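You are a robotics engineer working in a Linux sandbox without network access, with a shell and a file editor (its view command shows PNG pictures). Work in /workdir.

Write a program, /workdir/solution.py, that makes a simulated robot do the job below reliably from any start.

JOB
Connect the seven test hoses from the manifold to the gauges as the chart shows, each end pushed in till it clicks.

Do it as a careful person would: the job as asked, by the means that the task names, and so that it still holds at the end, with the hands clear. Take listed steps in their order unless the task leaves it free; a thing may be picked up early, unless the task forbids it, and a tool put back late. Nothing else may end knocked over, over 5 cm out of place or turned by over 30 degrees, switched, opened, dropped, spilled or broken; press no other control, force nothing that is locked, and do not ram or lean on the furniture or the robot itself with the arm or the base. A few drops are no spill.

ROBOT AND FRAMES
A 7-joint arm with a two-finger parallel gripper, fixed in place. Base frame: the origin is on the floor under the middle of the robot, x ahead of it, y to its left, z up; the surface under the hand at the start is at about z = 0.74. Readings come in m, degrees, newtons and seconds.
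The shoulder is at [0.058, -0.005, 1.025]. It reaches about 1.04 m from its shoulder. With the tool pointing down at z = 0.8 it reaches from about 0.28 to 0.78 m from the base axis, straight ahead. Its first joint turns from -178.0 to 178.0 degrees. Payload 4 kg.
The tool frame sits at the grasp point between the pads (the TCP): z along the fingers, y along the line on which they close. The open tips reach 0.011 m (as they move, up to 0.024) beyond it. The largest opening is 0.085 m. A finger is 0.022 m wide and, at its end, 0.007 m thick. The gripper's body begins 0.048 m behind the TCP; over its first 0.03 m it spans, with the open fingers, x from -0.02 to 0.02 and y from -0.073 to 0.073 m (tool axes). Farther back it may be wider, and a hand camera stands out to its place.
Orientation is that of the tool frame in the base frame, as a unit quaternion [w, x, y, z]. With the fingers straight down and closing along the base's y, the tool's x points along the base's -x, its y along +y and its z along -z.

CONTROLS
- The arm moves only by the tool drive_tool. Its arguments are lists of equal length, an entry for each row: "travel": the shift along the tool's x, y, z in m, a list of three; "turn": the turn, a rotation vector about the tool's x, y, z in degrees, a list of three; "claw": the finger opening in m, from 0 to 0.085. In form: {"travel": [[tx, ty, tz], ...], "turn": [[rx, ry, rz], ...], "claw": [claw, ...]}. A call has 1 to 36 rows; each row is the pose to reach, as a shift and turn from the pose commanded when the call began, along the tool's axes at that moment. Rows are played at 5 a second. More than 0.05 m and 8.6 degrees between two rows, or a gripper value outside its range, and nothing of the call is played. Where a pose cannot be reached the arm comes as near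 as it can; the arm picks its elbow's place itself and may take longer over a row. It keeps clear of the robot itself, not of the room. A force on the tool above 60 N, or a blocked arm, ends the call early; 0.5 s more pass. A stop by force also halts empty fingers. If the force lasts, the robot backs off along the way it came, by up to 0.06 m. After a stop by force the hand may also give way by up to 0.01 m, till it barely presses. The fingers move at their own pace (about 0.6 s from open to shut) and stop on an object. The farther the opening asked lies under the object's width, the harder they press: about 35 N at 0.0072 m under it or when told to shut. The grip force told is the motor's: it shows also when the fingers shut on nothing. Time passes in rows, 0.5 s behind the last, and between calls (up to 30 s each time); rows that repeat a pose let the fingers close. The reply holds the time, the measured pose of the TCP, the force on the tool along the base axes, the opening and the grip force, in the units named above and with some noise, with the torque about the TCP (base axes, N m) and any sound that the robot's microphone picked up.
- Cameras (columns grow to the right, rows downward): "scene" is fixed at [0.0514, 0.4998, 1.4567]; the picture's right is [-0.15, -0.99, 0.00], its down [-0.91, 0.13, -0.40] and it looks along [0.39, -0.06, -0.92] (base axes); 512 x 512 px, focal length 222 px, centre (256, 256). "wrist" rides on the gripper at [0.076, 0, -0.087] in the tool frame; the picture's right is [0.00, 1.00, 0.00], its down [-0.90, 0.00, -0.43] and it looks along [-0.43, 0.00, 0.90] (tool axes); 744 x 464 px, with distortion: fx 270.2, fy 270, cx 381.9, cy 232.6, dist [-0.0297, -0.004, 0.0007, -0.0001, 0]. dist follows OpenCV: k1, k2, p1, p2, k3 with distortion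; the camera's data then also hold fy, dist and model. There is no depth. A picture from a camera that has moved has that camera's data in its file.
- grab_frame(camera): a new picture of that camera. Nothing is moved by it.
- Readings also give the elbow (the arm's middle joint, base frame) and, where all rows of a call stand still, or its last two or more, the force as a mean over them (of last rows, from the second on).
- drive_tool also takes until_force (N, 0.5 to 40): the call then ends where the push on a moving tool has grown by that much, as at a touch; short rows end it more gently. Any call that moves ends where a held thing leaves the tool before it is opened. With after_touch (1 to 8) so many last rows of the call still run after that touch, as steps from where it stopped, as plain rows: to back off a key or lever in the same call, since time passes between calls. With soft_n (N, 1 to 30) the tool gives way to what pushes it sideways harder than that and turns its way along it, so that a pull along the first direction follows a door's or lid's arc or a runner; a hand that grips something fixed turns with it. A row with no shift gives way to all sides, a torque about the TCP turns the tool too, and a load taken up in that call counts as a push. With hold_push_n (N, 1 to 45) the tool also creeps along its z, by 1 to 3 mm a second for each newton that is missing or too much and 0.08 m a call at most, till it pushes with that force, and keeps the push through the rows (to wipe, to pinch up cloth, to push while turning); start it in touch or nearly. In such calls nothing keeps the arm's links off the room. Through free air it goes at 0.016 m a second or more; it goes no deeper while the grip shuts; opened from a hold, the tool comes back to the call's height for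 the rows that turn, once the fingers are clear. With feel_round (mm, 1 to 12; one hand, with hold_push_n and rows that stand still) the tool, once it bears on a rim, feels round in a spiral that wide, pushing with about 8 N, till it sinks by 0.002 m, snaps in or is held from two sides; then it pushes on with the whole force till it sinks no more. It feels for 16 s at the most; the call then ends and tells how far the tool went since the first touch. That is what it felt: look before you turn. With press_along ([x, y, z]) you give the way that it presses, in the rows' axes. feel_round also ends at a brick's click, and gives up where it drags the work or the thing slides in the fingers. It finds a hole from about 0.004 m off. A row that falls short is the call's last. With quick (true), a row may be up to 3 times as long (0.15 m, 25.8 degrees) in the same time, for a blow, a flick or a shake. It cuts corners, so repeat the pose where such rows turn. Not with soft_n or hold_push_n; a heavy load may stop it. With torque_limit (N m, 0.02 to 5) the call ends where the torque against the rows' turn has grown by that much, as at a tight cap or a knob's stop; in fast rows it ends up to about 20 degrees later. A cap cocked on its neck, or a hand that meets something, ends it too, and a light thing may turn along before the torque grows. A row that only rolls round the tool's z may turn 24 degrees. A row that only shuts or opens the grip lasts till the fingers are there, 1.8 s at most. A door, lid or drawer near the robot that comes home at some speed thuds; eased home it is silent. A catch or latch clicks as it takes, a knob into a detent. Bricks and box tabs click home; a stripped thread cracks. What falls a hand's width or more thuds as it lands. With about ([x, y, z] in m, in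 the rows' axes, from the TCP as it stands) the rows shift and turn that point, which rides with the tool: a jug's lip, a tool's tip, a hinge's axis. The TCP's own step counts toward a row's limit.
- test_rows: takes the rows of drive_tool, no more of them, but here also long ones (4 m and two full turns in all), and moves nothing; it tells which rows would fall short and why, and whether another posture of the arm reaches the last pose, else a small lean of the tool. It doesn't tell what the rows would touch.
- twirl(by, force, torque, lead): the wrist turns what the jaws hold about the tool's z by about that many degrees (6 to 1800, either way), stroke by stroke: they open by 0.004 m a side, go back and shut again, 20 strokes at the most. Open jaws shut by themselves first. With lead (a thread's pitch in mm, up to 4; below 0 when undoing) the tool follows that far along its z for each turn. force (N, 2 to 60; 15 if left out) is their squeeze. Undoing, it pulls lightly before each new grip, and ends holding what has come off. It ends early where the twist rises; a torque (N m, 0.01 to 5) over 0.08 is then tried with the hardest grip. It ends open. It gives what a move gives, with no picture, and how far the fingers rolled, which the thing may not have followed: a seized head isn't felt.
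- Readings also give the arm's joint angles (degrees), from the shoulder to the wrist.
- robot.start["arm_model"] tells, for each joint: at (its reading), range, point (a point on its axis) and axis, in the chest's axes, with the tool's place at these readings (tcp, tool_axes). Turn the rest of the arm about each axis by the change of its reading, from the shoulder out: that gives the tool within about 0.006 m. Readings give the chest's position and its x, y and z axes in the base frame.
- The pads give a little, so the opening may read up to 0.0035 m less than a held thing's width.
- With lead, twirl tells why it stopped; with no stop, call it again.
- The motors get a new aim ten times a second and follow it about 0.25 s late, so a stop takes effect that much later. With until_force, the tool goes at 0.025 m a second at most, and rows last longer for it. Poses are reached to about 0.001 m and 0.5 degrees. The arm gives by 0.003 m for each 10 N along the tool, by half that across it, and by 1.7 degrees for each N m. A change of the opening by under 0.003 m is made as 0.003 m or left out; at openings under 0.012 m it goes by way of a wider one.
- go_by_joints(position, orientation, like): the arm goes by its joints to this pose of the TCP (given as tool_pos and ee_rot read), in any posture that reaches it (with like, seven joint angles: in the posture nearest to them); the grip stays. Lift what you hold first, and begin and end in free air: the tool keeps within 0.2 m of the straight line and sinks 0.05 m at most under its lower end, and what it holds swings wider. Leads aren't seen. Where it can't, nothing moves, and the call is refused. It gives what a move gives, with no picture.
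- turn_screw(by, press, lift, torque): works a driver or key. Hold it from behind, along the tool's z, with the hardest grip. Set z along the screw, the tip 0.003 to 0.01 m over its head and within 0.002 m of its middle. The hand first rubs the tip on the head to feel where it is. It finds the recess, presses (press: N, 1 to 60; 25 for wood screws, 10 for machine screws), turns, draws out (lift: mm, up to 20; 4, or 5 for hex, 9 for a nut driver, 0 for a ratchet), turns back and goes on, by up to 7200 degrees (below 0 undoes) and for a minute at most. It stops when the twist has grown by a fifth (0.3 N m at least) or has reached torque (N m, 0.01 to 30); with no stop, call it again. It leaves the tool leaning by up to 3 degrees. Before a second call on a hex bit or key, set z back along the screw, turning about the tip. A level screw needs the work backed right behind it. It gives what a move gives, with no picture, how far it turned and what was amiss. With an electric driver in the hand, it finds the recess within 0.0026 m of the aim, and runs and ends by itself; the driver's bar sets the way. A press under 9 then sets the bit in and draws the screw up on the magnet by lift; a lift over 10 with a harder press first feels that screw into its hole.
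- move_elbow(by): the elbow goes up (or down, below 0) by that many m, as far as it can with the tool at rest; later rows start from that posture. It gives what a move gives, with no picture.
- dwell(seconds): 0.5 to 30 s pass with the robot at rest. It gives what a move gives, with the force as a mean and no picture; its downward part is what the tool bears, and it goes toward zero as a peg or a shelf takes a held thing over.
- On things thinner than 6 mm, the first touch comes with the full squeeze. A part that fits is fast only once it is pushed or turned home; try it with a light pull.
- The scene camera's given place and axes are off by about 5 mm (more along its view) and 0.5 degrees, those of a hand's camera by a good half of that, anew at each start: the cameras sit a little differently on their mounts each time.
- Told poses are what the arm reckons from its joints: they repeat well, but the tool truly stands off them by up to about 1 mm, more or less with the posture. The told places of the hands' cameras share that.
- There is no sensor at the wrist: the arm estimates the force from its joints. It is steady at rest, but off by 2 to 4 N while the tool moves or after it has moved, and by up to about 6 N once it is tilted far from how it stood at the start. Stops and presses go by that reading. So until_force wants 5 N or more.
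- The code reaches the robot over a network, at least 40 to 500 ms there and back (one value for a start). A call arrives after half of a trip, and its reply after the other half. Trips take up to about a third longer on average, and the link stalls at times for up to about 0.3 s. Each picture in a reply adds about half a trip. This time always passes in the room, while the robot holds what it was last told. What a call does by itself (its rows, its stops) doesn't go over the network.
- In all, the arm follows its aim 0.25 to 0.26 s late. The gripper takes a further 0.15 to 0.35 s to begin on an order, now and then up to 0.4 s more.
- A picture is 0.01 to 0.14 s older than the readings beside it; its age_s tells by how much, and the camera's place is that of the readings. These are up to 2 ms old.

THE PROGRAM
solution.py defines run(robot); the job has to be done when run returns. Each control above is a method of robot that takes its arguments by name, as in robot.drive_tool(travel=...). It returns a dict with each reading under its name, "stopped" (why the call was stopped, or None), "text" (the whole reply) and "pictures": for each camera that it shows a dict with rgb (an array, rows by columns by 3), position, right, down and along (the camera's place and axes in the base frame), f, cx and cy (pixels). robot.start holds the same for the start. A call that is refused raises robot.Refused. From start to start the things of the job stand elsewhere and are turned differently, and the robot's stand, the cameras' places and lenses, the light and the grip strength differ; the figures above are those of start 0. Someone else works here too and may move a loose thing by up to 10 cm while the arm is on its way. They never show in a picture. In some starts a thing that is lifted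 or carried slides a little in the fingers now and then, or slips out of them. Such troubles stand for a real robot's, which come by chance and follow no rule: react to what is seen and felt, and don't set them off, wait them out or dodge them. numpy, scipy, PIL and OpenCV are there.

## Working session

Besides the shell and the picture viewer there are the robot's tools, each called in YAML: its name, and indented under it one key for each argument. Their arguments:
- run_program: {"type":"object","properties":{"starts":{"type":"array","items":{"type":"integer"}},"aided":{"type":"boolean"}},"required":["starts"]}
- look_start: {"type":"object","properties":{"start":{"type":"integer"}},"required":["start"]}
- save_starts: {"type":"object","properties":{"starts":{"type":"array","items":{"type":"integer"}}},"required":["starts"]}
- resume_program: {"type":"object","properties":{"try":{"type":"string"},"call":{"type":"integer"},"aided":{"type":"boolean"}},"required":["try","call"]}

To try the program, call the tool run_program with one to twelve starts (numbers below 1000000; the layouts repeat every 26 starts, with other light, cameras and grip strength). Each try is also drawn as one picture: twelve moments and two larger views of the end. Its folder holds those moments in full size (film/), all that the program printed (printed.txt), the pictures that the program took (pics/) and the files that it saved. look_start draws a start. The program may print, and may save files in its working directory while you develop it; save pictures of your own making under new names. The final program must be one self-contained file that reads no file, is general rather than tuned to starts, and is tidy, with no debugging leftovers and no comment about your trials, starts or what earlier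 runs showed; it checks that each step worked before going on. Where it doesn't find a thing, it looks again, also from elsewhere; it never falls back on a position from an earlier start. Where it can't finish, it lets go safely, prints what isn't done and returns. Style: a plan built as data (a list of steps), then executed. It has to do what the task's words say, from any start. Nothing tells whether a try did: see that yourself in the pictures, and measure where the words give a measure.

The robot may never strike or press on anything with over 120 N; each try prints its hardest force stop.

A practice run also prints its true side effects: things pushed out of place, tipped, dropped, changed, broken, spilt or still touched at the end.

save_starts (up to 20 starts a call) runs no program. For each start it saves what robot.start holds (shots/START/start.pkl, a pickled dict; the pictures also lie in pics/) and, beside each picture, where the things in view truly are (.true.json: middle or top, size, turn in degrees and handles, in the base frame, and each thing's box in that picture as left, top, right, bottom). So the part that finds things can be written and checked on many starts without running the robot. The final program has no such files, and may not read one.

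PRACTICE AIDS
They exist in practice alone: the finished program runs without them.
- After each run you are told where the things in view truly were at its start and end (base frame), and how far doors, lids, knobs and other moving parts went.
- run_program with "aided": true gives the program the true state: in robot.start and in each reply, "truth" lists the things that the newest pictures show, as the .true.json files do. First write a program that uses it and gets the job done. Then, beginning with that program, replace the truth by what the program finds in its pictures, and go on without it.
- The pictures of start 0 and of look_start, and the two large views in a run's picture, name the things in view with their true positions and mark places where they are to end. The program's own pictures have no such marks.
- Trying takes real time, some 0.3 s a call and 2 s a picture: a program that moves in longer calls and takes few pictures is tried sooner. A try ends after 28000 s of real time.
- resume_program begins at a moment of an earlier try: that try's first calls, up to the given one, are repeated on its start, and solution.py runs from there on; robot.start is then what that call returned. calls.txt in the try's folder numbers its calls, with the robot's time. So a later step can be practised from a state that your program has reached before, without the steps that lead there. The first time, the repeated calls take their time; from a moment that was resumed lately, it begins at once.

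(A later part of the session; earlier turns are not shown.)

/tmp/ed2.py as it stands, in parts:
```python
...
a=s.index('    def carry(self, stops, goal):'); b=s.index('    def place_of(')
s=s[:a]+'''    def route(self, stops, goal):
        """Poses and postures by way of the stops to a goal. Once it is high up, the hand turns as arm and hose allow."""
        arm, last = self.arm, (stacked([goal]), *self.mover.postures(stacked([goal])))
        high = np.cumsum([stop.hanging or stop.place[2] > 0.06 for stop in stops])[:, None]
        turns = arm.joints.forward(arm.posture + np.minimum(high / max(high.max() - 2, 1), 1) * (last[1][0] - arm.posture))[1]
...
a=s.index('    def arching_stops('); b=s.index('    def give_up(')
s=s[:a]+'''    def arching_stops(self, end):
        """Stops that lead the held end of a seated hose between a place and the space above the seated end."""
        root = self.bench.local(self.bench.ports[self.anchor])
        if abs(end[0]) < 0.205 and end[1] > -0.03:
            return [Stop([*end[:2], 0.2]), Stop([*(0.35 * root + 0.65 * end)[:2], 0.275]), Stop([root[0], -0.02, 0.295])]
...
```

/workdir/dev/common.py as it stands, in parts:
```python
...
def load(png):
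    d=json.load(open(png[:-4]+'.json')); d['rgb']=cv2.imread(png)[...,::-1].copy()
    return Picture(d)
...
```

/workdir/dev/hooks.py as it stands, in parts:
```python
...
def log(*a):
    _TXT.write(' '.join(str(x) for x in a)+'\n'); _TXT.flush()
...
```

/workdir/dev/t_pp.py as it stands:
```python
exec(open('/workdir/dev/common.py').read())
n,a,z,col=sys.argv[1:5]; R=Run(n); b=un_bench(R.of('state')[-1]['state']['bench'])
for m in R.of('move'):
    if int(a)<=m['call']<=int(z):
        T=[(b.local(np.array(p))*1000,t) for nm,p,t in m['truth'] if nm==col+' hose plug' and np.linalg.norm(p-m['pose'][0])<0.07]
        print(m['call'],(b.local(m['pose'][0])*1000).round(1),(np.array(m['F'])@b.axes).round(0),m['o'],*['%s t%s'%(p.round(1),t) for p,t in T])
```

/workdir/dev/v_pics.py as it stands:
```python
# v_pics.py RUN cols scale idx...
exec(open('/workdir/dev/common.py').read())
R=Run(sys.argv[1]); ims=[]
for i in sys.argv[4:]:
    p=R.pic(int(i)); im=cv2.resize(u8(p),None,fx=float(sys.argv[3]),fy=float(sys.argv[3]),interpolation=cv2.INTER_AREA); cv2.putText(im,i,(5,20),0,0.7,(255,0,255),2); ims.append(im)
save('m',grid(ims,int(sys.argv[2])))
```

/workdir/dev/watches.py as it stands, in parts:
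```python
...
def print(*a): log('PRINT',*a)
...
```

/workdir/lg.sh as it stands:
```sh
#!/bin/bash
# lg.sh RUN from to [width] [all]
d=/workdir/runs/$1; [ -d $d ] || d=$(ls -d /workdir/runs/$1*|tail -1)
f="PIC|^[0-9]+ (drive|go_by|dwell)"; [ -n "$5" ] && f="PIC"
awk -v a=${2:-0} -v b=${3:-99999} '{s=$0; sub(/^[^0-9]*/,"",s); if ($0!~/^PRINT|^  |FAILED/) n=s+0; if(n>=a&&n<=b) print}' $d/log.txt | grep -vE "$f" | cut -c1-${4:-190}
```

View /workdir/v/m.png

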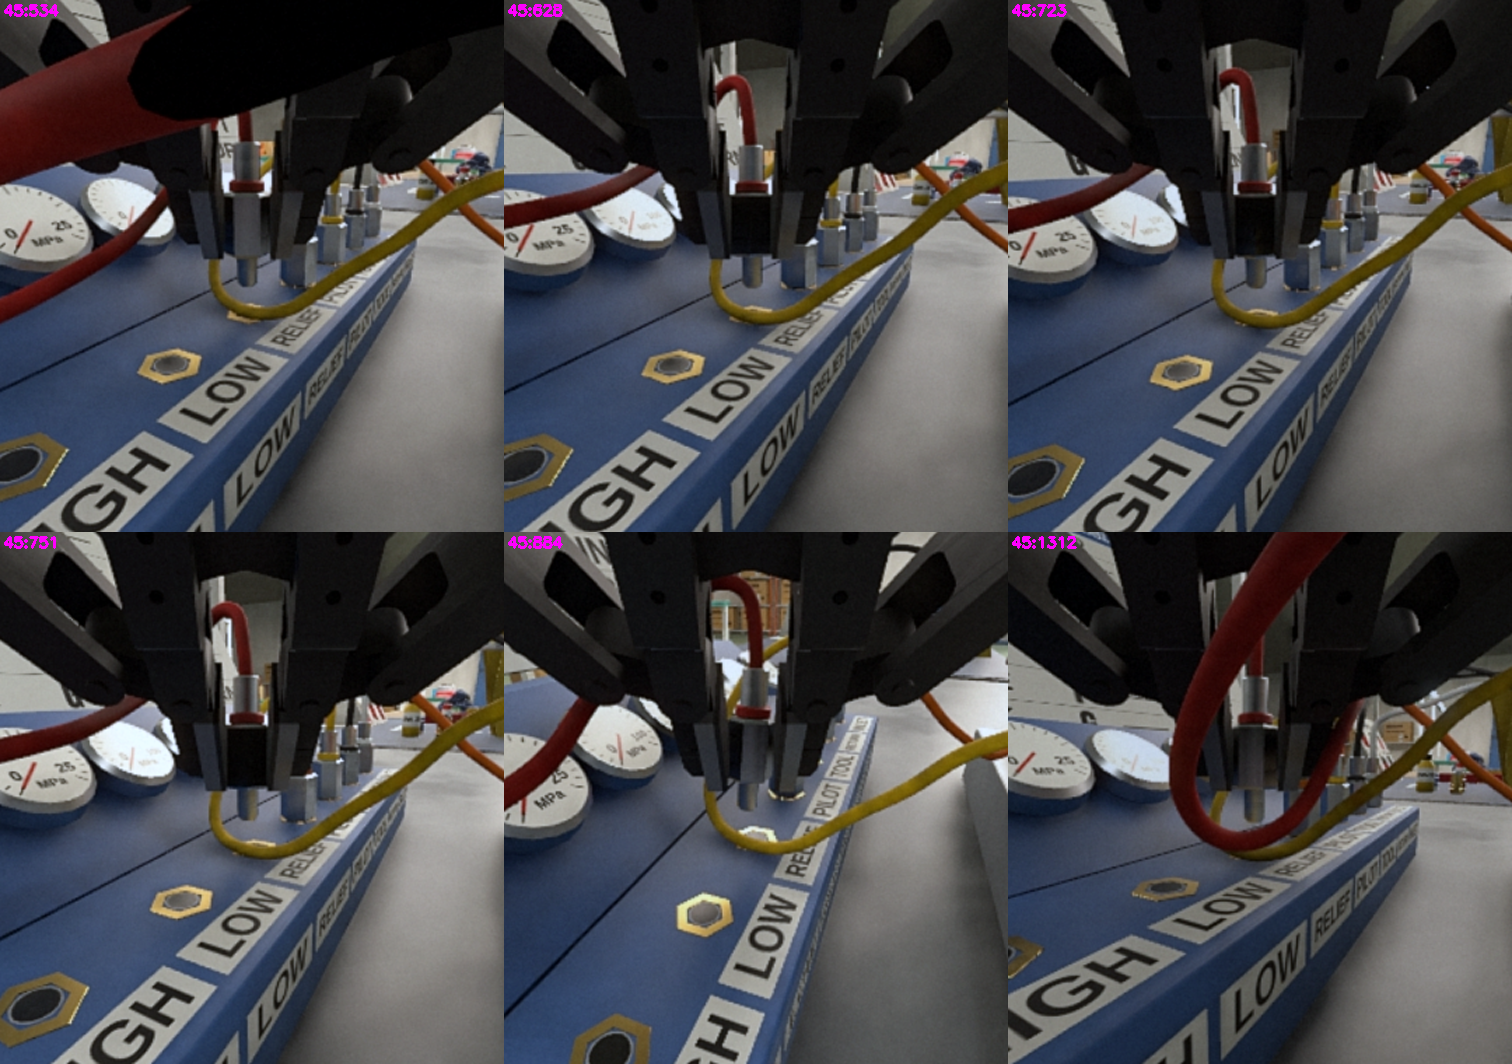

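```bash
cd /workdir; cat > dev/t_ins.py <<'E'
import re,sys,glob
tot=0
for d in sorted(glob.glob('/workdir/runs/03[346]_start*')):
    cur=None
    for l in open(d+'/log.txt'):
        m=re.match(r'< (\d+) (first_port|lean_toward) \S+ (\w+) lean (\S+)',l)
        if m:
            if cur and (cur[1].count('F')>1 or 's' in cur[1] or '!' in cur[1]): print(d[-11:],cur[0],cur[1])
            cur=[f'{m[1]} {m[3]} {m[4]}','']; tot+=1
        elif cur:
            m=re.match(r'< (\d+) push \S+ (\w)\w+ depth (\S+)',l)
            if m: cur[1]+=f' {m[2]}{float(m[3]):.0f}'
            if re.match(r'< \d+ sweep',l): cur[1]+=' s'
            m=re.match(r'< (\d+) enter \S+ depth',l)
            if m: cur[1]+=' e@'+m[1]
            m=re.match(r'< \d+ insert SETBACK (.*)',l)
            if m: cur[1]+=' !'+m[1][9:]
    if cur and (cur[1].count('F')>1 or 's' in cur[1] or '!' in cur[1]): print(d[-11:],cur[0],cur[1])
print(tot)
E
python3 dev/t_ins.py; grep -n "def hose_match" -A28 src/e1_hose.py; grep -n "def colour_match\|def likeness\|^def " src/e1_hose.py src/d_bench.py src/c_picture.py
```

```text
/033_start9 85 E 170  e@97 F7 F37 F37
034_start16 624 D -120  e@640 F7 F13 T15
034_start16 1246 E -120  e@1270 F7 F10 F9
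034_start17 1323 RETURN 10  s e@1345 F4
034_start19 468 PILOT -160  e@481 F6 F10 F10
034_start19 580 PILOT -160  e@599 F6 F10 F10
034_start25 297 TOOL 180  e@334 F8 F12 F10
034_start25 557 F -30  s s e@595 F6
/034_start3 801 D -130  s e@822 F7 T12
036_start28 274 TOOL -180  e@287 F7 F10 F10 s e@391 F7 T15
036_start28 686 F -150  s !did not find port F
036_start28 794 F -150  e@814 F5 !did not stay in port F
036_start28 887 F -150  e@934 F3 s e@982 F4 s e@1059 F2 !did not click in port F
036_start35 85 E 170  e@98 F7 !is not in port E
036_start35 152 E -140  e@165 F7 F20 !is not in port E
036_start37 85 INLET -30  !did not find port INLET
036_start41 883 HIGH -160  e@897 F7 F12 T12
036_start43 424 F -120  !did not find port F
036_start44 760 INLET -30  !did not find port INLET
036_start45 524 RELIEF -150  e@541 F6 F9 F12 s e@632 F7 F10 F10 s e@755 F7 F12 F10 !did not click in port RELIEF
036_start45 874 RELIEF -160  e@888 F7 F10 F12 s e@1002 F7 F11 F10 s e@1094 F6 F13 F13 !did not click in port RELIEF
036_start45 1302 RELIEF -150  e@1315 F8 F10 F11 s e@1406 F6 F10 F11 s e@1498 F7 F13 F11 !did not click in port RELIEF
036_start45 1655 RELIEF -150  e@1668 F7 F12 F10 s s !did not find port RELIEF
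036_start49 418 TOOL 180  e@466 F3 s e@509 F4 s e@550 F5 !did not stay in port TOOL
487
18:def hose_match(pictures, colour, points, ways):
19-    """How well the pictures show a hose of this colour running through points, from 0 to 1."""
20-    total, weight = 0.0, 0.0
21-    for picture in pictures:
22-        side = 0.005 * unit(np.cross(ways, points - picture.position))
23-        uv = picture.project(np.stack([points, points + side, points - side]))
24-        middle, left, right = sample(picture.tint(colour), uv)
25-        seen = picture.shows(uv[0])
26-        total = total + seen * np.sqrt(np.clip(middle - 0.8 * np.maximum(left, right), 0, 1) + 0.01)
27-        weight = weight + seen
28-    return ((total + 0.15) / (weight + 0.6)) ** 2
29-
30-
31-def trace_hose(pictures, colour, start, way, ceiling, goal=None, step=0.006, beam=300):
32-    """Follow a hose in space from one ferrule, perhaps to a known upright one. Gives its points and how well each showed."""
33-    bends = np.radians([0] + [9] * 6 + [19] * 6 + [31] * 6)[:, None]
34-    around = np.radians([0] + [*range(0, 360, 60), *range(30, 360, 60), *range(0, 360, 60)])[:, None]
35-    paths, seen, ways, gain = start[None, None], np.ones((1, 1)), way[None], np.zeros(1)
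36-    for left in np.arange(round(HOSE_LENGTH / step))[::-1] * step:
37-        first, second = (axis[:, None] for axis in across(ways))
38-        ways = np.cos(bends) * ways[:, None] + np.sin(bends) * (np.cos(around) * first + np.sin(around) * second)
39-        points = paths[:, -1, None] + step * ways
40-        match = hose_match(pictures, colour, points, ways)
41-        height = points[..., 2] - TABLE
42-        astray = 100 * over(0.002, height) + 8 * over(height, ceiling)
43-        if goal is not None:
44-            to_goal = goal + min(left, 0.018) * UP - points
45-            detour = 0.02 * (1 - dot(unit(to_goal), ways)) * (left > 0.03)
46-            astray += 15 * over(np.linalg.norm(to_goal, axis=-1) + detour, over(left, 0.018) + 0.008)
src/e1_hose.py:12:def across(way, upward=UP):
src/e1_hose.py:18:def hose_match(pictures, colour, points, ways):
src/e1_hose.py:31:def trace_hose(pictures, colour, start, way, ceiling, goal=None, step=0.006, beam=300):
src/e1_hose.py:58:def plug_cues(picture, colour, centre, way, roll, weights, upward=UP):
src/e1_hose.py:125:def plug_match(pictures, colour, centre, way, roll, weights=LOOSE_CUES):
src/e1_hose.py:135:def climb(score, spread, rounds, count):
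src/e1_hose.py:148:def varied(plug, changes, upward=UP):
src/e1_hose.py:154:def fit_plug(pictures, colour, guess, spread=1.0, count=160):
src/e1_hose.py:165:def fit_held(picture, guess, play):
src/e1_hose.py:179:def plug_rises(pictures, plugs):
src/e1_hose.py:200:def best_plugs(pictures, colour, centres, ways, count):
src/e1_hose.py:211:def follow_hose(pictures, colour, plug, ceiling):
src/e1_hose.py:225:def rating(hose):
src/e1_hose.py:230:def tinted(pictures, colour, points):
src/e1_hose.py:239:def find_plugs(pictures, colour, bench):
src/e1_hose.py:257:def find_hose(pictures, colour, bench, ceiling=0.012):
src/d_bench.py:28:def spot_gauge_box(picture):
src/d_bench.py:51:def hole_map(picture, points, step):
src/d_bench.py:61:def match_ports(picture, rough):
src/d_bench.py:78:def spot_port(picture, port, reach):
src/d_bench.py:91:def calibrate(pictures, rough):
src/c_picture.py:3:def sample(image, uv):
```

```bash
cd /workdir; export OMP_NUM_THREADS=1; for a in "35 85 180" "37 85 170" "43 424 520" "44 760 850" "49 418 560" "28 686 1070"; do set -- $a; echo "== $1"; ./lg.sh 036_start$1 $2 $3 215 | grep -E "fit_held|enter|push|port_shift|sweep|pick " ; done
```

```text
== 35
< 85 pick 0.4s o 0.0173 curl 0.2 [-6.1 -0.1 20.8] pitch 44.8 yaw 0.0 0.79 T(321.6 70.9 7.0) tilt 90 tool[-6.   0.1 21.9]
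< 95 fit_held 0.3s [-5.4 -0.  21.6] pitch 45.8 yaw 0.4 0.72 from [-6.1 -0.1 20.8] pitch 44.8 yaw 0.0 0.79 T(46.5 -1.8 80.0) tilt 0 tool[-6.4 -0.7 21.6] M(45.9 -1.0 79.3)
< 95 port_shift 0.0s -0.0 -0.2 n2
< 98 enter 0.3s depth 3.5 [-5.4 -0.2 21.6] pitch 45.8 yaw 0.4 0.72 T(45.1 -0.4 64.0) tilt 1 tool[-6.  -0.1 21.5]
< 103 push 0.0s False depth 7.1 T(45.1 -0.4 60.0) tilt 1
< 130 push SETBACK the plug is not in port E
< 152 pick 0.3s o 0.0173 curl -1.0 [-6.5 -0.2 21.2] pitch 55.0 yaw -0.1 0.79 T(304.6 72.3 10.0) tilt 102 tool[-5.9  0.3 21.1]
< 161 fit_held 0.3s [-6.5  0.2 21.1] pitch 56.0 yaw 0.4 0.69 from [-6.5 -0.2 21.2] pitch 55.0 yaw -0.1 0.79 T(45.1 -0.4 79.0) tilt 1 tool[-6.5 -0.9 20.6] M(44.7 0.7 78.7)
< 161 port_shift 0.0s -0.0 -0.2 n2
< 165 enter 0.4s depth 5.9 [-6.4  0.1 21.1] pitch 56.0 yaw 0.4 0.69 T(45.1 -0.4 61.0) tilt 1 tool[-6.5 -0.2 21.5]
< 169 push 0.0s False depth 6.7 T(45.8 0.3 60.0) tilt 2
== 37
< 85 pick 0.4s o 0.0176 curl 0.6 [-5.9 -0.6 20.8] pitch 34.1 yaw -0.1 0.70 T(-111.9 -89.5 8.0) tilt 90 tool[-2.2 -1.8 26.7]
< 95 fit_held 0.3s [-2.7 -1.3 25.5] pitch 33.4 yaw -2.3 0.45 from [-5.9 -0.6 20.8] pitch 34.1 yaw -0.1 0.70 T(131.5 132.4 71.0) tilt 6 tool[-5.6  0.2 29.3] M(136.1 131.4 72.6)
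< 95 port_shift 0.0s -0.3 -0.2 n3
< 119 fit_held 0.3s [-2.2  0.  25.5] pitch 34.3 yaw -3.8 0.47 from [-5.9 -0.6 20.8] pitch 34.1 yaw -0.1 0.70 T(131.5 133.8 71.0) tilt 4 tool[-4.9  0.1 29.3] M(135.2 131.7 72.6)
< 119 port_shift 0.0s -0.3 -0.1 n4
< 141 enter SETBACK the plug did not find port INLET
< 162 pick 0.3s o 0.0173 curl 1.0 [-6.6  0.1 20.3] pitch 44.6 yaw -0.1 0.73 T(-46.9 -66.7 7.0) tilt 90 tool[-6.4 -0.4 21. ]
== 43
< 424 pick 0.5s o 0.0151 curl 1.0 [-6.1 -0.2 20.9] pitch 44.9 yaw 0.0 0.76 
< 435 fit_held 0.3s [-3.9  0.4 23.1] pitch 45.0 yaw 0.2 0.51 from [-6.1 -0.2 20.9] pitch 44.9 yaw 0.0 0.76  M(90.3 0.1 75.7)
< 435 port_shift 0.0s -0.0 -0.1 n4
< 469 fit_held 0.3s [-3.7  0.1 23. ] pitch 43.1 yaw -5.8 0.51 from [-6.1 -0.2 20.9] pitch 44.9 yaw 0.0 0.76  M(89.8 -0.3 75.7)
< 469 port_shift 0.0s -0.0 -0.1 n4
< 501 enter SETBACK the plug did not find port F
== 44
< 760 pick 0.4s o 0.0168 curl -1.0 [-5.8  0.1 21.1] pitch 45.4 yaw -0.1 0.68 T(206.3 -111.1 17.0) tilt 109 tool[-1.3  0.3 12.4]
< 770 fit_held 0.3s [-7.   0.  19.9] pitch 45.0 yaw 0.3 0.52 from [-5.8  0.1 21.1] pitch 45.4 yaw -0.1 0.68 T(145.2 124.4 82.0) tilt 20 tool[ 0.5  0.2 12. ] M(135.9 130.1 81.8)
< 770 port_shift 0.0s -0.3 -1.1 n9
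< 804 fit_held 0.3s [-6.8  0.  19.4] pitch 40.1 yaw 1.4 0.52 from [-5.8  0.1 21.1] pitch 45.4 yaw -0.1 0.68 T(143.8 125.8 81.0) tilt 20 tool[-0.1 -0.4 11.9] M(134.9 130.5 80.5)
< 804 port_shift 0.0s -0.3 -1.0 n10
< 836 enter SETBACK the plug did not find port INLET
== 49
< 418 pick 0.3s o 0.0148 curl -0.3 [-6.7 -1.3 20.8] pitch 45.0 yaw -0.2 0.76 T(-264.0 -1.6 13.0) tilt 98 tool[-6.8 -0.3 21.1]
< 428 fit_held 0.3s [-6.7  1.  20.8] pitch 44.8 yaw 0.9 0.50 from [-6.7 -1.3 20.8] pitch 45.0 yaw -0.2 0.76 T(43.7 132.6 80.0) tilt 23 tool[-6.7 -0.1 20. ] M(44.2 133.7 79.4)
< 428 port_shift 0.0s 0.2 -0.2 n7
< 462 fit_held 0.3s [-6.7 -0.2 20.9] pitch 38.0 yaw -9.3 0.50 from [-6.7 -1.3 20.8] pitch 45.0 yaw -0.2 0.76 T(45.1 131.2 79.0) tilt 23 tool[-6.4  0.2 20.7] M(45.4 130.8 79.1)
< 462 port_shift 0.0s 0.2 0.5 n8
< 466 enter 0.9s depth 2.9 [-6.7  0.3 21. ] pitch 38.0 yaw -9.3 0.50 T(44.4 131.9 65.0) tilt 31 tool[-7.4  0.6 20.4]
< 499 push 0.1s False depth 3.4 T(44.4 130.5 64.0) tilt 33
< 503 sweep 0.0s 
< 506 fit_held 0.3s [-6.8 -0.2 20.9] pitch 37.5 yaw -9.6 0.40 from [-6.7  0.3 21. ] pitch 38.0 yaw -9.3 0.50 T(44.4 130.5 80.0) tilt 33 tool[-7.  -0.1 19.8] M(45.0 130.4 79.0)
< 506 port_shift 0.0s 0.2 -0.5 n9
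< 509 enter 0.4s depth 3.6 [-7.1 -0.6 21. ] pitch 37.5 yaw -9.6 0.40 T(44.4 130.5 64.0) tilt 34 tool[-7.6  0.1 20.8]
< 540 push 0.1s False depth 3.9 T(43.7 131.2 64.0) tilt 35
< 544 sweep 0.0s 
< 547 fit_held 0.3s [-7.  -0.5 21.1] pitch 37.5 yaw -10.4 0.39 from [-7.1 -0.6 21. ] pitch 37.5 yaw -9.6 0.40 T(44.4 130.5 80.0) tilt 35 tool[-7.2 -0.1 20.1] M(44.9 130.1 79.0)
< 547 port_shift 0.0s 0.0 -0.5 n10
< 550 enter 0.4s depth 4.0 [-7.2 -1.1 21.1] pitch 37.5 yaw -10.4 0.39 T(45.1 131.2 64.0) tilt 35 tool[-7.7  0.1 20.5]
== 28
< 686 pick 0.3s o 0.0169 curl -1.0 [-6.4  1.4 20.7] pitch 44.7 yaw -0.2 0.78 T(83.5 -106.8 8.0) tilt 90 tool[-6.5 -0.1 20.1]
< 697 fit_held 0.3s [-6.6  0.3 20.5] pitch 43.5 yaw -1.0 0.58 from [-6.4  1.4 20.7] pitch 44.7 yaw -0.2 0.78 T(91.2 -2.8 80.0) tilt 1 tool[-6.8 -1.6 20.2] M(90.4 -1.2 79.6)
< 697 port_shift 0.0s 0.3 -0.3 n8
< 721 fit_held 0.3s [-6.  -0.2 19.5] pitch 40.6 yaw 0.2 0.59 from [-6.4  1.4 20.7] pitch 44.7 yaw -0.2 0.78 T(91.2 -2.8 79.0) tilt 1 tool[-6.4 -1.  19.8] M(90.3 -2.3 78.9)
< 721 port_shift 0.0s 0.3 -0.2 n9
< 727 sweep 0.0s 
< 746 enter SETBACK the plug did not find port F
< 769 pick 0.1s o 0.0039 curl -0.3 [-6.9  0.3 22.5] pitch 90.0 yaw 0.0 0.00 
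< 794 pick 0.4s o 0.0172 curl -1.0 [-6.6  0.6 20.7] pitch 33.9 yaw 0.2 0.81 T(405.1 35.0 9.0) tilt 83 tool[-5.9  0.3 20.6]
< 806 fit_held 0.3s [-5.9 -0.1 21.5] pitch 35.7 yaw 1.6 0.69 from [-6.6  0.6 20.7] pitch 33.9 yaw 0.2 0.81 T(90.2 -0.8 78.0) tilt 2 tool[-6.1 -0.8 20.8] M(90.0 -0.0 77.3)
< 806 port_shift 0.0s 0.0 -0.1 n9
< 814 enter 0.4s depth 3.4 [-6.9 -0.2 22.3] pitch 35.7 yaw 1.6 0.69 T(89.2 -0.8 65.0) tilt 2 tool[-6.1 -0.1 20. ]
< 825 push 0.1s False depth 4.7 T(89.2 -0.8 64.0) tilt 2
< 841 pick 0.1s o 0.0031 curl -0.5 [-6.5  0.1 22.3] pitch 70.0 yaw 0.3 0.00 
< 868 pick 0.4s o 0.0172 curl 1.0 [-7.2  0.2 20.7] pitch 44.9 yaw -0.0 0.83 T(411.1 38.0 8.0) tilt 90 tool[-6.4  0.3 21. ]
< 887 pick 0.3s o 0.0151 curl 1.0 [-5.8  1.1 20.6] pitch 34.3 yaw -0.2 0.80 T(363.4 -88.1 9.0) tilt 91 tool[-4.6 -0.  19.9]
< 898 fit_held 0.3s [-5.5  0.2 20.9] pitch 34.9 yaw 0.6 0.54 from [-5.8  1.1 20.6] pitch 34.3 yaw -0.2 0.80 T(90.2 -0.8 78.0) tilt 1 tool[-4.8 -0.5 20.5] M(90.6 0.2 78.1)
< 898 port_shift 0.0s 0.0 -0.1 n9
< 922 fit_held 0.2s [-3.9  0.5 20. ] pitch 38.3 yaw 1.5 0.57 from [-5.8  1.1 20.6] pitch 34.3 yaw -0.2 0.80 T(90.2 -2.8 78.0) tilt 1 tool[-4.9 -1.2 19.9] M(88.7 -1.7 77.4)
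< 922 port_shift 0.0s 0.0 -0.1 n9
< 934 enter 0.9s depth 3.0 [-5.9  0.3 21.5] pitch 38.3 yaw 1.5 0.57 T(88.2 -1.8 65.0) tilt 5 tool[-5.   0.  19.6]
< 967 push 0.3s False depth 2.8 T(88.2 -1.8 65.0) tilt 4
< 971 sweep 0.0s 
< 974 fit_held 0.3s [-5.8  0.3 21.6] pitch 38.5 yaw 1.0 0.58 from [-5.9  0.3 21.5] pitch 38.3 yaw 1.5 0.57 T(88.2 -3.8 80.0) tilt 4 tool[-4.9 -1.1 19.2] M(89.4 -1.5 78.7)
< 974 port_shift 0.0s 0.2 -0.3 n10
< 982 enter 0.4s depth 2.8 [-6.9 -0.1 22.5] pitch 38.5 yaw 1.0 0.58 T(88.2 -1.8 65.0) tilt 5 tool[-4.8  0.1 19.7]
< 1015 push 0.3s False depth 3.9 T(86.2 -1.8 65.0) tilt 9
< 1019 sweep 0.0s 
< 1022 fit_held 0.3s [-6.9 -0.2 22.6] pitch 37.1 yaw -0.3 0.61 from [-6.9 -0.1 22.5] pitch 38.5 yaw 1.0 0.58 T(87.2 -2.8 81.0) tilt 9 tool[-5.6 -1.2 18.7] M(89.6 -0.2 78.7)
< 1022 port_shift 0.0s 0.0 -0.1 n10
< 1047 fit_held 0.2s [-6.1  0.1 21.1] pitch 38.3 yaw 0.1 0.60 from [-6.9 -0.1 22.5] pitch 38.5 yaw 1.0 0.58 T(87.2 -1.8 80.0) tilt 9 tool[-5.5 -0.4 18.9] M(88.5 -0.5 78.7)
< 1047 port_shift 0.0s 0.0 -0.1 n10
< 1059 enter 0.9s depth 3.8 [-8.  -0.  22.6] pitch 38.3 yaw 0.1 0.60 T(87.2 -2.8 65.0) tilt 9 tool[-6.1 -0.2 18.8]
```

```bash
cd /workdir; export OMP_NUM_THREADS=1; ./lg.sh 036_start35 103 134 150 all;  ./lg.sh 036_start35 169 300 150 all | grep -E "^[<!>]|PRINT" | head -30; python3 dev/t_pp.py 036_start35 103 132 white | head -40
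```

```text
103 drive 296.4 1 q [60, 55, -20, 88, 48, 82, 21] (25.8 3.4 71.0) F [-1.2, 0.9, 0.9] o 0.0173 31.8   
< 103 push 0.0s False depth 7.1 T(45.1 -0.4 60.0) tilt 1
104 drive 298.0 2 q [60, 55, -20, 88, 48, 82, 21] (25.7 3.3 70.9) F [-1.46, 1.2, 0.16] o 0.0221 0.1   
105 drive 299.4 3 q [55, 49, -22, 92, 47, 78, 23] (37.1 1.4 98.1) F [-1.5, 0.8, -0.3] o 0.0221 0.2   
106 drive 301.1 2 q [55, 49, -22, 92, 47, 78, 23] (37.8 0.5 97.6) F [-1.25, 0.52, -0.27] o 0.0173 32.1   
107 drive 302.4 3 q [55, 49, -22, 92, 47, 78, 23] (37.5 0.5 97.7) F [-1.35, 0.6, -0.13] o 0.0153 32.0   
108 drive 304.0 4 q [55, 49, -22, 92, 47, 78, 23] (38.1 1.1 94.8) F [-2.26, -1.06, 3.39] o 0.0153 31.6   
109 drive 305.6 4 q [55, 50, -22, 92, 47, 78, 23] (38.7 1.3 93.3) F [-2.58, -2.04, 9.31] o 0.0153 31.6   
110 drive 307.1 4 q [55, 50, -22, 92, 47, 78, 23] (38.3 1.7 92.5) F [-2.35, -2.69, 15.52] o 0.0153 32.4   
111 drive 308.7 4 q [56, 50, -22, 92, 47, 78, 23] (38.2 1.6 91.3) F [-1.4, -3.72, 19.35] o 0.0153 31.8   
112 drive 310.1 3 q [56, 50, -22, 92, 47, 78, 23] (38.1 1.7 91.2) F [-1.65, -4.12, 21.92] o 0.0153 32.4   
113 drive 311.5 3 q [56, 50, -22, 91, 47, 78, 22] (37.9 1.7 91.2) F [0.61, -5.84, 21.73] o 0.0153 31.7   
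114 drive 312.8 3 q [56, 50, -22, 91, 47, 79, 22] (37.7 1.7 91.2) F [1.67, -7.15, 21.7] o 0.0153 31.7   
115 drive 314.2 3 q [56, 50, -22, 91, 47, 79, 22] (37.1 1.4 91.2) F [3.95, -8.25, 21.23] o 0.0153 31.4   
116 drive 315.6 3 q [56, 50, -22, 91, 47, 79, 22] (36.5 1.6 90.8) F [4.13, -8.34, 21.07] o 0.0153 31.6   
117 drive 317.0 3 q [56, 50, -21, 91, 47, 79, 22] (36.0 1.7 90.6) F [4.63, -9.93, 22.78] o 0.0153 32.2   
118 drive 318.5 4 q [56, 50, -22, 91, 47, 78, 22] (36.3 1.6 90.6) F [2.35, -6.33, 21.61] o 0.0153 31.6   
119 drive 320.1 4 q [56, 50, -22, 92, 47, 78, 22] (37.0 1.4 90.6) F [0.71, -3.43, 21.19] o 0.0153 32.2   
120 drive 321.5 3 q [56, 50, -22, 92, 47, 78, 22] (37.9 1.5 90.7) F [-1.19, -1.35, 20.93] o 0.0153 31.9   
121 drive 322.8 3 q [56, 50, -22, 92, 48, 77, 22] (38.4 1.2 90.4) F [-1.01, 0.75, 22.34] o 0.0153 31.7   
122 drive 324.2 3 q [55, 49, -22, 93, 48, 77, 22] (39.1 1.2 90.3) F [-1.92, 1.76, 20.36] o 0.0153 32.2   
123 drive 325.6 3 q [55, 50, -22, 93, 48, 77, 22] (42.0 1.0 88.2) F [-0.38, 0.54, 19.58] o 0.0153 30.7   
124 drive 326.9 3 q [55, 50, -22, 93, 48, 77, 22] (41.9 0.4 86.9) F [0.96, -0.68, 19.63] o 0.0153 31.3   
125 drive 328.3 3 q [56, 50, -21, 93, 48, 77, 22] (41.8 0.6 86.8) F [1.07, -1.84, 21.13] o 0.0153 31.8   
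126 drive 329.6 3 q [56, 50, -21, 93, 48, 77, 22] (41.8 0.5 86.7) F [2.48, -2.09, 21.0] o 0.0153 32.0   
127 drive 331.0 3 q [56, 50, -21, 92, 48, 77, 22] (41.5 0.5 86.6) F [3.13, -3.77, 22.87] o 0.0153 32.0   
128 drive 332.4 3 q [56, 50, -21, 92, 48, 78, 22] (41.1 0.7 86.6) F [4.29, -4.96, 20.78] o 0.0153 31.5   
129 drive 333.8 3 q [56, 50, -21, 92, 48, 77, 21] (40.3 -0.2 86.2) F [6.63, -5.53, 19.97] o 0.0153 32.2   
130 drive 335.1 3 q [56, 51, -21, 92, 48, 77, 21] (38.5 -0.0 83.8) F [7.52, -6.44, 18.06] o 0.015 31.9   
< 130 push SETBACK the plug is not in port E
< 130 seat SETBACK the plug is not in port E
< 130 insert SETBACK the plug is not in port E
131 drive 336.9 5 q [56, 49, -22, 92, 46, 78, 23] (30.7 -1.8 94.7) F [0.0, 0.8, 0.0] o 0.015 31.7   
PRINT plug in both ends of the white hose: the plug is not in port E
< 131 resting_place 0.7s (313.1 39.1 7.5) az-27 el0 s1.00
> 131 carry (38 -3 200) (72 43 275) (135 -20 295) (206 0 260) (278 39 160)
132 drive 344.3 12 q [55, 33, -15, 81, 33, 82, -7] (26.4 39.9 235.2) F [-0.4, 1.4, -0.5] o 0.015 32.1   
133 drive 348.3 16 q [71, 38, 8, 67, 29, 96, -87] (37.3 53.6 291.8) F [-0.9, -0.2, 0.9] o 0.015 31.9   
134 drive 352.5 12 q [78, 37, 23, 78, 30, 95, -139] (100.1 -4.4 301.8) F [-1.7, 0.6, 0.3] o 0.015 32.3   
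< 169 push 0.0s False depth 6.7 T(45.8 0.3 60.0) tilt 2
< 192 push 0.1s False depth 19.9 T(48.6 3.1 66.0) tilt 8
< 198 push SETBACK the plug is not in port E
< 198 seat SETBACK the plug is not in port E
< 198 insert SETBACK the plug is not in port E
PRINT plug in both ends of the white hose: the plug is not in port E
< 199 resting_place 0.8s (313.1 39.1 7.5) az-27 el0 s1.00
> 199 carry (45 0 200) (77 46 275) (135 -20 295) (206 0 260) (278 39 160)
< 210 recover 1.1s 
< 214 free_ends 1.5s 1.17 sn0.58 (307.7 89.1 8.8) az10 el9 s0.77 || 1.14 sn0.57 (307.3 88.9 7.8) az10 el5 s0.74 || 0.78 sn0.40 (-186.0 123.3 17.5) az1
< 214 locate 2.1s white 2 pics r1.93 (307.7 89.1 8.8) az10 el9 s0.77 T(135.7 129.7 56.0) tilt 1 T(308.2 88.5 10.0) tilt 102
< 214 plug_grasp 0.2s cost 2.2 (307.7 89.1 8.8) az10 el9 s0.77 tilt 45 roll -8 depth -1.2 claw 28 flip 1
< 214 hose_grasp 1.7s cost 0.7 (263.8 87.1 40.9) az-108 el-74 s0.00 tilt 20 roll 0 depth 14.0 claw 45 flip -1 along 0.276
< 220 pick 0.1s o 0.0031 curl -1.0 [-9.8  0.3  7. ] pitch -70.1 yaw 0.0 0.00 
< 220 holds_well 0.0s False
< 220 resting_place SETBACK there is no place to lay a hose down
< 220 lay_down SETBACK there is no place to lay a hose down
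PRINT plug in both ends of the white hose: there is no place to lay a hose down
< 221 give_up 0.0s 
< 222 recover 0.1s 
< 226 free_ends 1.5s 1.03 sn0.60 (302.8 112.7 14.5) az-47 el5 s0.62 || 0.87 sn0.54 (259.6 143.3 17.9) az83 el-29 s0.50 || 0.85 sn0.52 (263.8 121.9 23.
< 226 locate 2.1s white 2 pics r1.83 (302.8 112.7 14.5) az-47 el5 s0.62 T(136.4 129.0 56.0) tilt 3 T(304.0 109.8 9.0) tilt 101
< 226 plug_grasp 0.1s cost 3.1 (302.8 112.7 14.5) az-47 el5 s0.62 tilt 20 roll 0 depth 0.0 claw 28 flip 1
< 231 pick 0.3s o 0.0156 curl 1.0 [-6.2  0.6 20.3] pitch 69.7 yaw 0.0 0.67 T(304.7 110.5 10.0) tilt 102 tool[-6.1  0.2 23.3]
< 231 holds_well 0.0s False
< 231 resting_place 0.8s (372.0 92.3 7.5) az16 el0 s1.00
> 231 carry (270 111 160) (202 0 260) (230 0 260) (325 92 160)
< 243 free_ends 1.7s 1.15 sn0.62 (372.1 100.3 8.8) az-21 el3 s0.74 || 1.16 sn0.62 (372.0 100.4 8.5) az-21 el1 s0.73 || 0.77 sn0.41 (79.1 99.7 13.8) az
< 243 locate 2.2s white 2 pics r1.98 (372.0 100.4 8.5) az-21 el1 s0.73 T(135.7 129.7 56.0) tilt 1 T(372.5 99.1 7.0) tilt 90
< 243 plug_grasp 0.1s cost 2.0 (372.0 100.4 7.5) az-21 el0 s0.73 tilt 45 roll 0 depth 0.0 claw 28 flip 1
103 [25.8  3.4 71. ] [-1. -0.  1.] 0.0173 [45.1 -0.4 60. ] t1
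104 [25.7  3.3 70.9] [-2. -0.  0.] 0.0221 [44.4 -1.1 61. ] t3
105 [37.1  1.4 98.1] [-2. -0. -0.] 0.0221 [42.3 -1.8 69. ] t8
106 [37.8  0.5 97.6] [-1. -1. -0.] 0.0173 [42.3 -0.4 68. ] t8
107 [37.5  0.5 97.7] [-1. -1. -0.] 0.0153 [40.8 -0.4 68. ] t9
108 [38.1  1.1 94.8] [-1. -2.  3.] 0.0153 [41.5  0.3 65. ] t10
109 [38.7  1.3 93.3] [-0. -3.  9.] 0.0153 [41.5  0.3 63. ] t10
110 [38.3  1.7 92.5] [ 0. -4. 16.] 0.0153 [41.5  0.3 63. ] t10
111 [38.2  1.6 91.3] [ 2. -4. 19.] 0.0153 [41.5  0.3 61. ] t11
112 [38.1  1.7 91.2] [ 2. -4. 22.] 0.0153 [41.5  0.3 61. ] t11
113 [37.9  1.7 91.2] [ 5. -4. 22.] 0.0153 [41.5  0.3 61. ] t11
114 [37.7  1.7 91.2] [ 6. -4. 22.] 0.0153 [41.5  0.3 61. ] t12
115 [37.1  1.4 91.2] [ 9. -3. 21.] 0.0153 [41.5  0.3 61. ] t12
116 [36.5  1.6 90.8] [ 9. -3. 21.] 0.0153 [40.1  0.3 61. ] t14
117 [36.   1.7 90.6] [10. -4. 23.] 0.0153 [40.1  0.3 61. ] t14
118 [36.3  1.6 90.6] [ 6. -3. 22.] 0.0153 [40.1  0.3 61. ] t14
119 [37.   1.4 90.6] [ 3. -2. 21.] 0.0153 [40.1  0.3 61. ] t13
120 [37.9  1.5 90.7] [ 0. -2. 21.] 0.0153 [41.5  0.3 61. ] t12
121 [38.4  1.2 90.4] [-1. -0. 22.] 0.0153 [41.5  0.3 61. ] t10
122 [39.1  1.2 90.3] [-3. -0. 20.] 0.0153 [41.5  0.3 62. ] t9
123 [42.   1.  88.2] [-1.  0. 20.] 0.0153 [44.4  0.3 61. ] t5
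124 [41.9  0.4 86.9] [ 1.  0. 20.] 0.0153 [43.7 -0.4 60. ] t5
125 [41.8  0.6 86.8] [ 2. -1. 21.] 0.0153 [43.7 -0.4 60. ] t5
126 [41.8  0.5 86.7] [ 3.  0. 21.] 0.0153 [43.7 -0.4 60. ] t5
127 [41.5  0.5 86.6] [ 5. -0. 23.] 0.0153 [43.7 -0.4 60. ] t5
128 [41.1  0.7 86.6] [ 7. -0. 21.] 0.0153 [43.7 -0.4 60. ] t6
129 [40.3 -0.2 86.2] [ 9.  1. 20.] 0.0153 [43.  -1.1 60. ] t7
130 [38.5 -0.  83.8] [10.  1. 18.] 0.015 [42.3 -0.4 60. ] t7
131 [30.7 -1.8 94.7] [-1.  1.  0.] 0.015 [34.5 -2.5 70. ] t10
132 [ 26.4  39.9 235.2] [-1.  1. -0.] 0.015 [ 31.7  49.8 213. ] t28
```

```bash
cd /workdir; export OMP_NUM_THREADS=1; ./lg.sh 036_start41 883 1200 170 | cut -c1-220; ./lg.sh 036_start38 0 9999 200 | grep -E "HIGH|doubtful|plug_rises" | tail
```

```text
< 883 pick 0.4s o 0.0172 curl -1.0 [-6.   1.6 19.8] pitch 44.9 yaw 0.2 0.72 T(-282.6 -73.6 11.0) tilt 75 tool[-5.6  0.2 19.1]
< 883 holds_well 0.1s True
< 883 lean_toward 0.1s HIGH lean -160
> 883 carry (-245 -80 160) (-168 -73 260) (-90 -20 295) (-156 71 275) (-191 109 200)
< 893 fit_held 0.3s [-5.8 -0.7 19.9] pitch 45.5 yaw -0.1 0.78 from [-6.   1.6 19.8] pitch 44.9 yaw 0.2 0.72 T(-134.0 127.6 79.0) tilt 1 tool[-6.1 -0.8 20. ] M(-134.2 127.
< 893 port_shift 0.0s 0.0 0.6 n10
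< 897 enter 0.3s depth 4.0 [-5.8 -0.2 19.9] pitch 45.5 yaw -0.1 0.78 T(-134.0 129.6 63.0) tilt 1 tool[-6.2  0.1 20.3]
< 903 push 0.0s False depth 7.0 T(-134.0 129.6 60.0) tilt 1
< 939 push 0.2s False depth 11.9 T(-135.0 129.6 59.0) tilt 4
!974 drive 2490.6 4 q [35, 77, 31, 26, 11, 85, 81] (-146.9 125.7 91.3) F [-5.11, -22.13, 22.87] o 0.0088 29.8  ['heard: snap'] 
< 975 push 0.2s True depth 12.2 T(-135.0 129.6 58.0) tilt 4
===== 979 t=2505 look at the plugs
< 995 plug_rises 2.0s 6 pics 0.5/0.44 -0.5/0.55 -0.8/0.51 -0.2/0.42 0.0/0.55 -0.5/0.48 3.5/0.54 0.5/0.51 -0.5/0.62 -0.5/0.55 0.2/0.50 0.0/0.52 -0.2/0.50 4.0/0.53
< 995 doubtful_plugs 2.8s ['E', 'INLET', 'G', 'RETURN', 'C', 'TOOL', 'F', 'PILOT', 'A', 'RELIEF', 'D', 'LOW', 'B', 'HIGH']['F', 'HIGH']
===== 995 t=2535 press doubtful plugs home
> 995 press_again F T(90.3 0.0 59.0) tilt 2
< 995 lean_toward 0.1s F lean -60
< 1035 push 0.2s False depth 15.0 T(91.3 0.0 55.0) tilt 1
< 1039 press_again 0.4s F T(91.3 0.0 55.0) tilt 1
> 1039 press_again HIGH T(-135.0 129.6 60.0) tilt 3
< 1039 lean_toward 0.1s HIGH lean -160
< 1076 push 0.1s False depth 12.0 T(-133.0 130.6 59.0) tilt 4
< 1080 press_again 0.3s HIGH T(-133.0 129.6 59.0) tilt 3
===== 1080 t=2684 draw the hand back
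< 1488 lean_toward 0.1s HIGH lean -150
```

```bash
cd /workdir; export OMP_NUM_THREADS=1; cat > dev/t_sw.py <<'E'
import pickle,sys,numpy as np
L=pickle.load(open(f'/workdir/runs/{sys.argv[1]}/log.pkl','rb'))
first=True
H={}
for e in L:
    if e['kind']=='pic' and e['truth']:
        for t in e['truth']:
            if 'plug' in t['name'] and abs(t['centre'][2]-0.796)<0.003:
                if first: print(t); first=False
                H.setdefault((t['name'],tuple(np.round(np.array(t['centre'][:2])/0.02).astype(int))),[]).append((e['call'],t.get('turn')))
for k,v in H.items():
    o=[v[0]]+[b for a,b in zip(v,v[1:]) if a[1]!=b[1]]
    print(k[0],o[:14])
E
python3 dev/t_sw.py 036_start45; python3 dev/v_pics.py 036_start45 3 0.7 314 341 363 406 423 457 498 516 850
```

```text
{'name': 'white hose plug', 'centre': [0.357, 0.449, 0.795], 'size': [0.015, 0.017, 0.05], 'yaw': 109.0, 'tilt': 1, 'foot_top_z': [0.77, 0.82]}
white hose plug [(81, None)]
white hose plug [(129, None)]
yellow hose plug [(297, None)]
yellow hose plug [(341, None)]
red hose plug [(498, None)]
red hose plug [(1224, None)]
```

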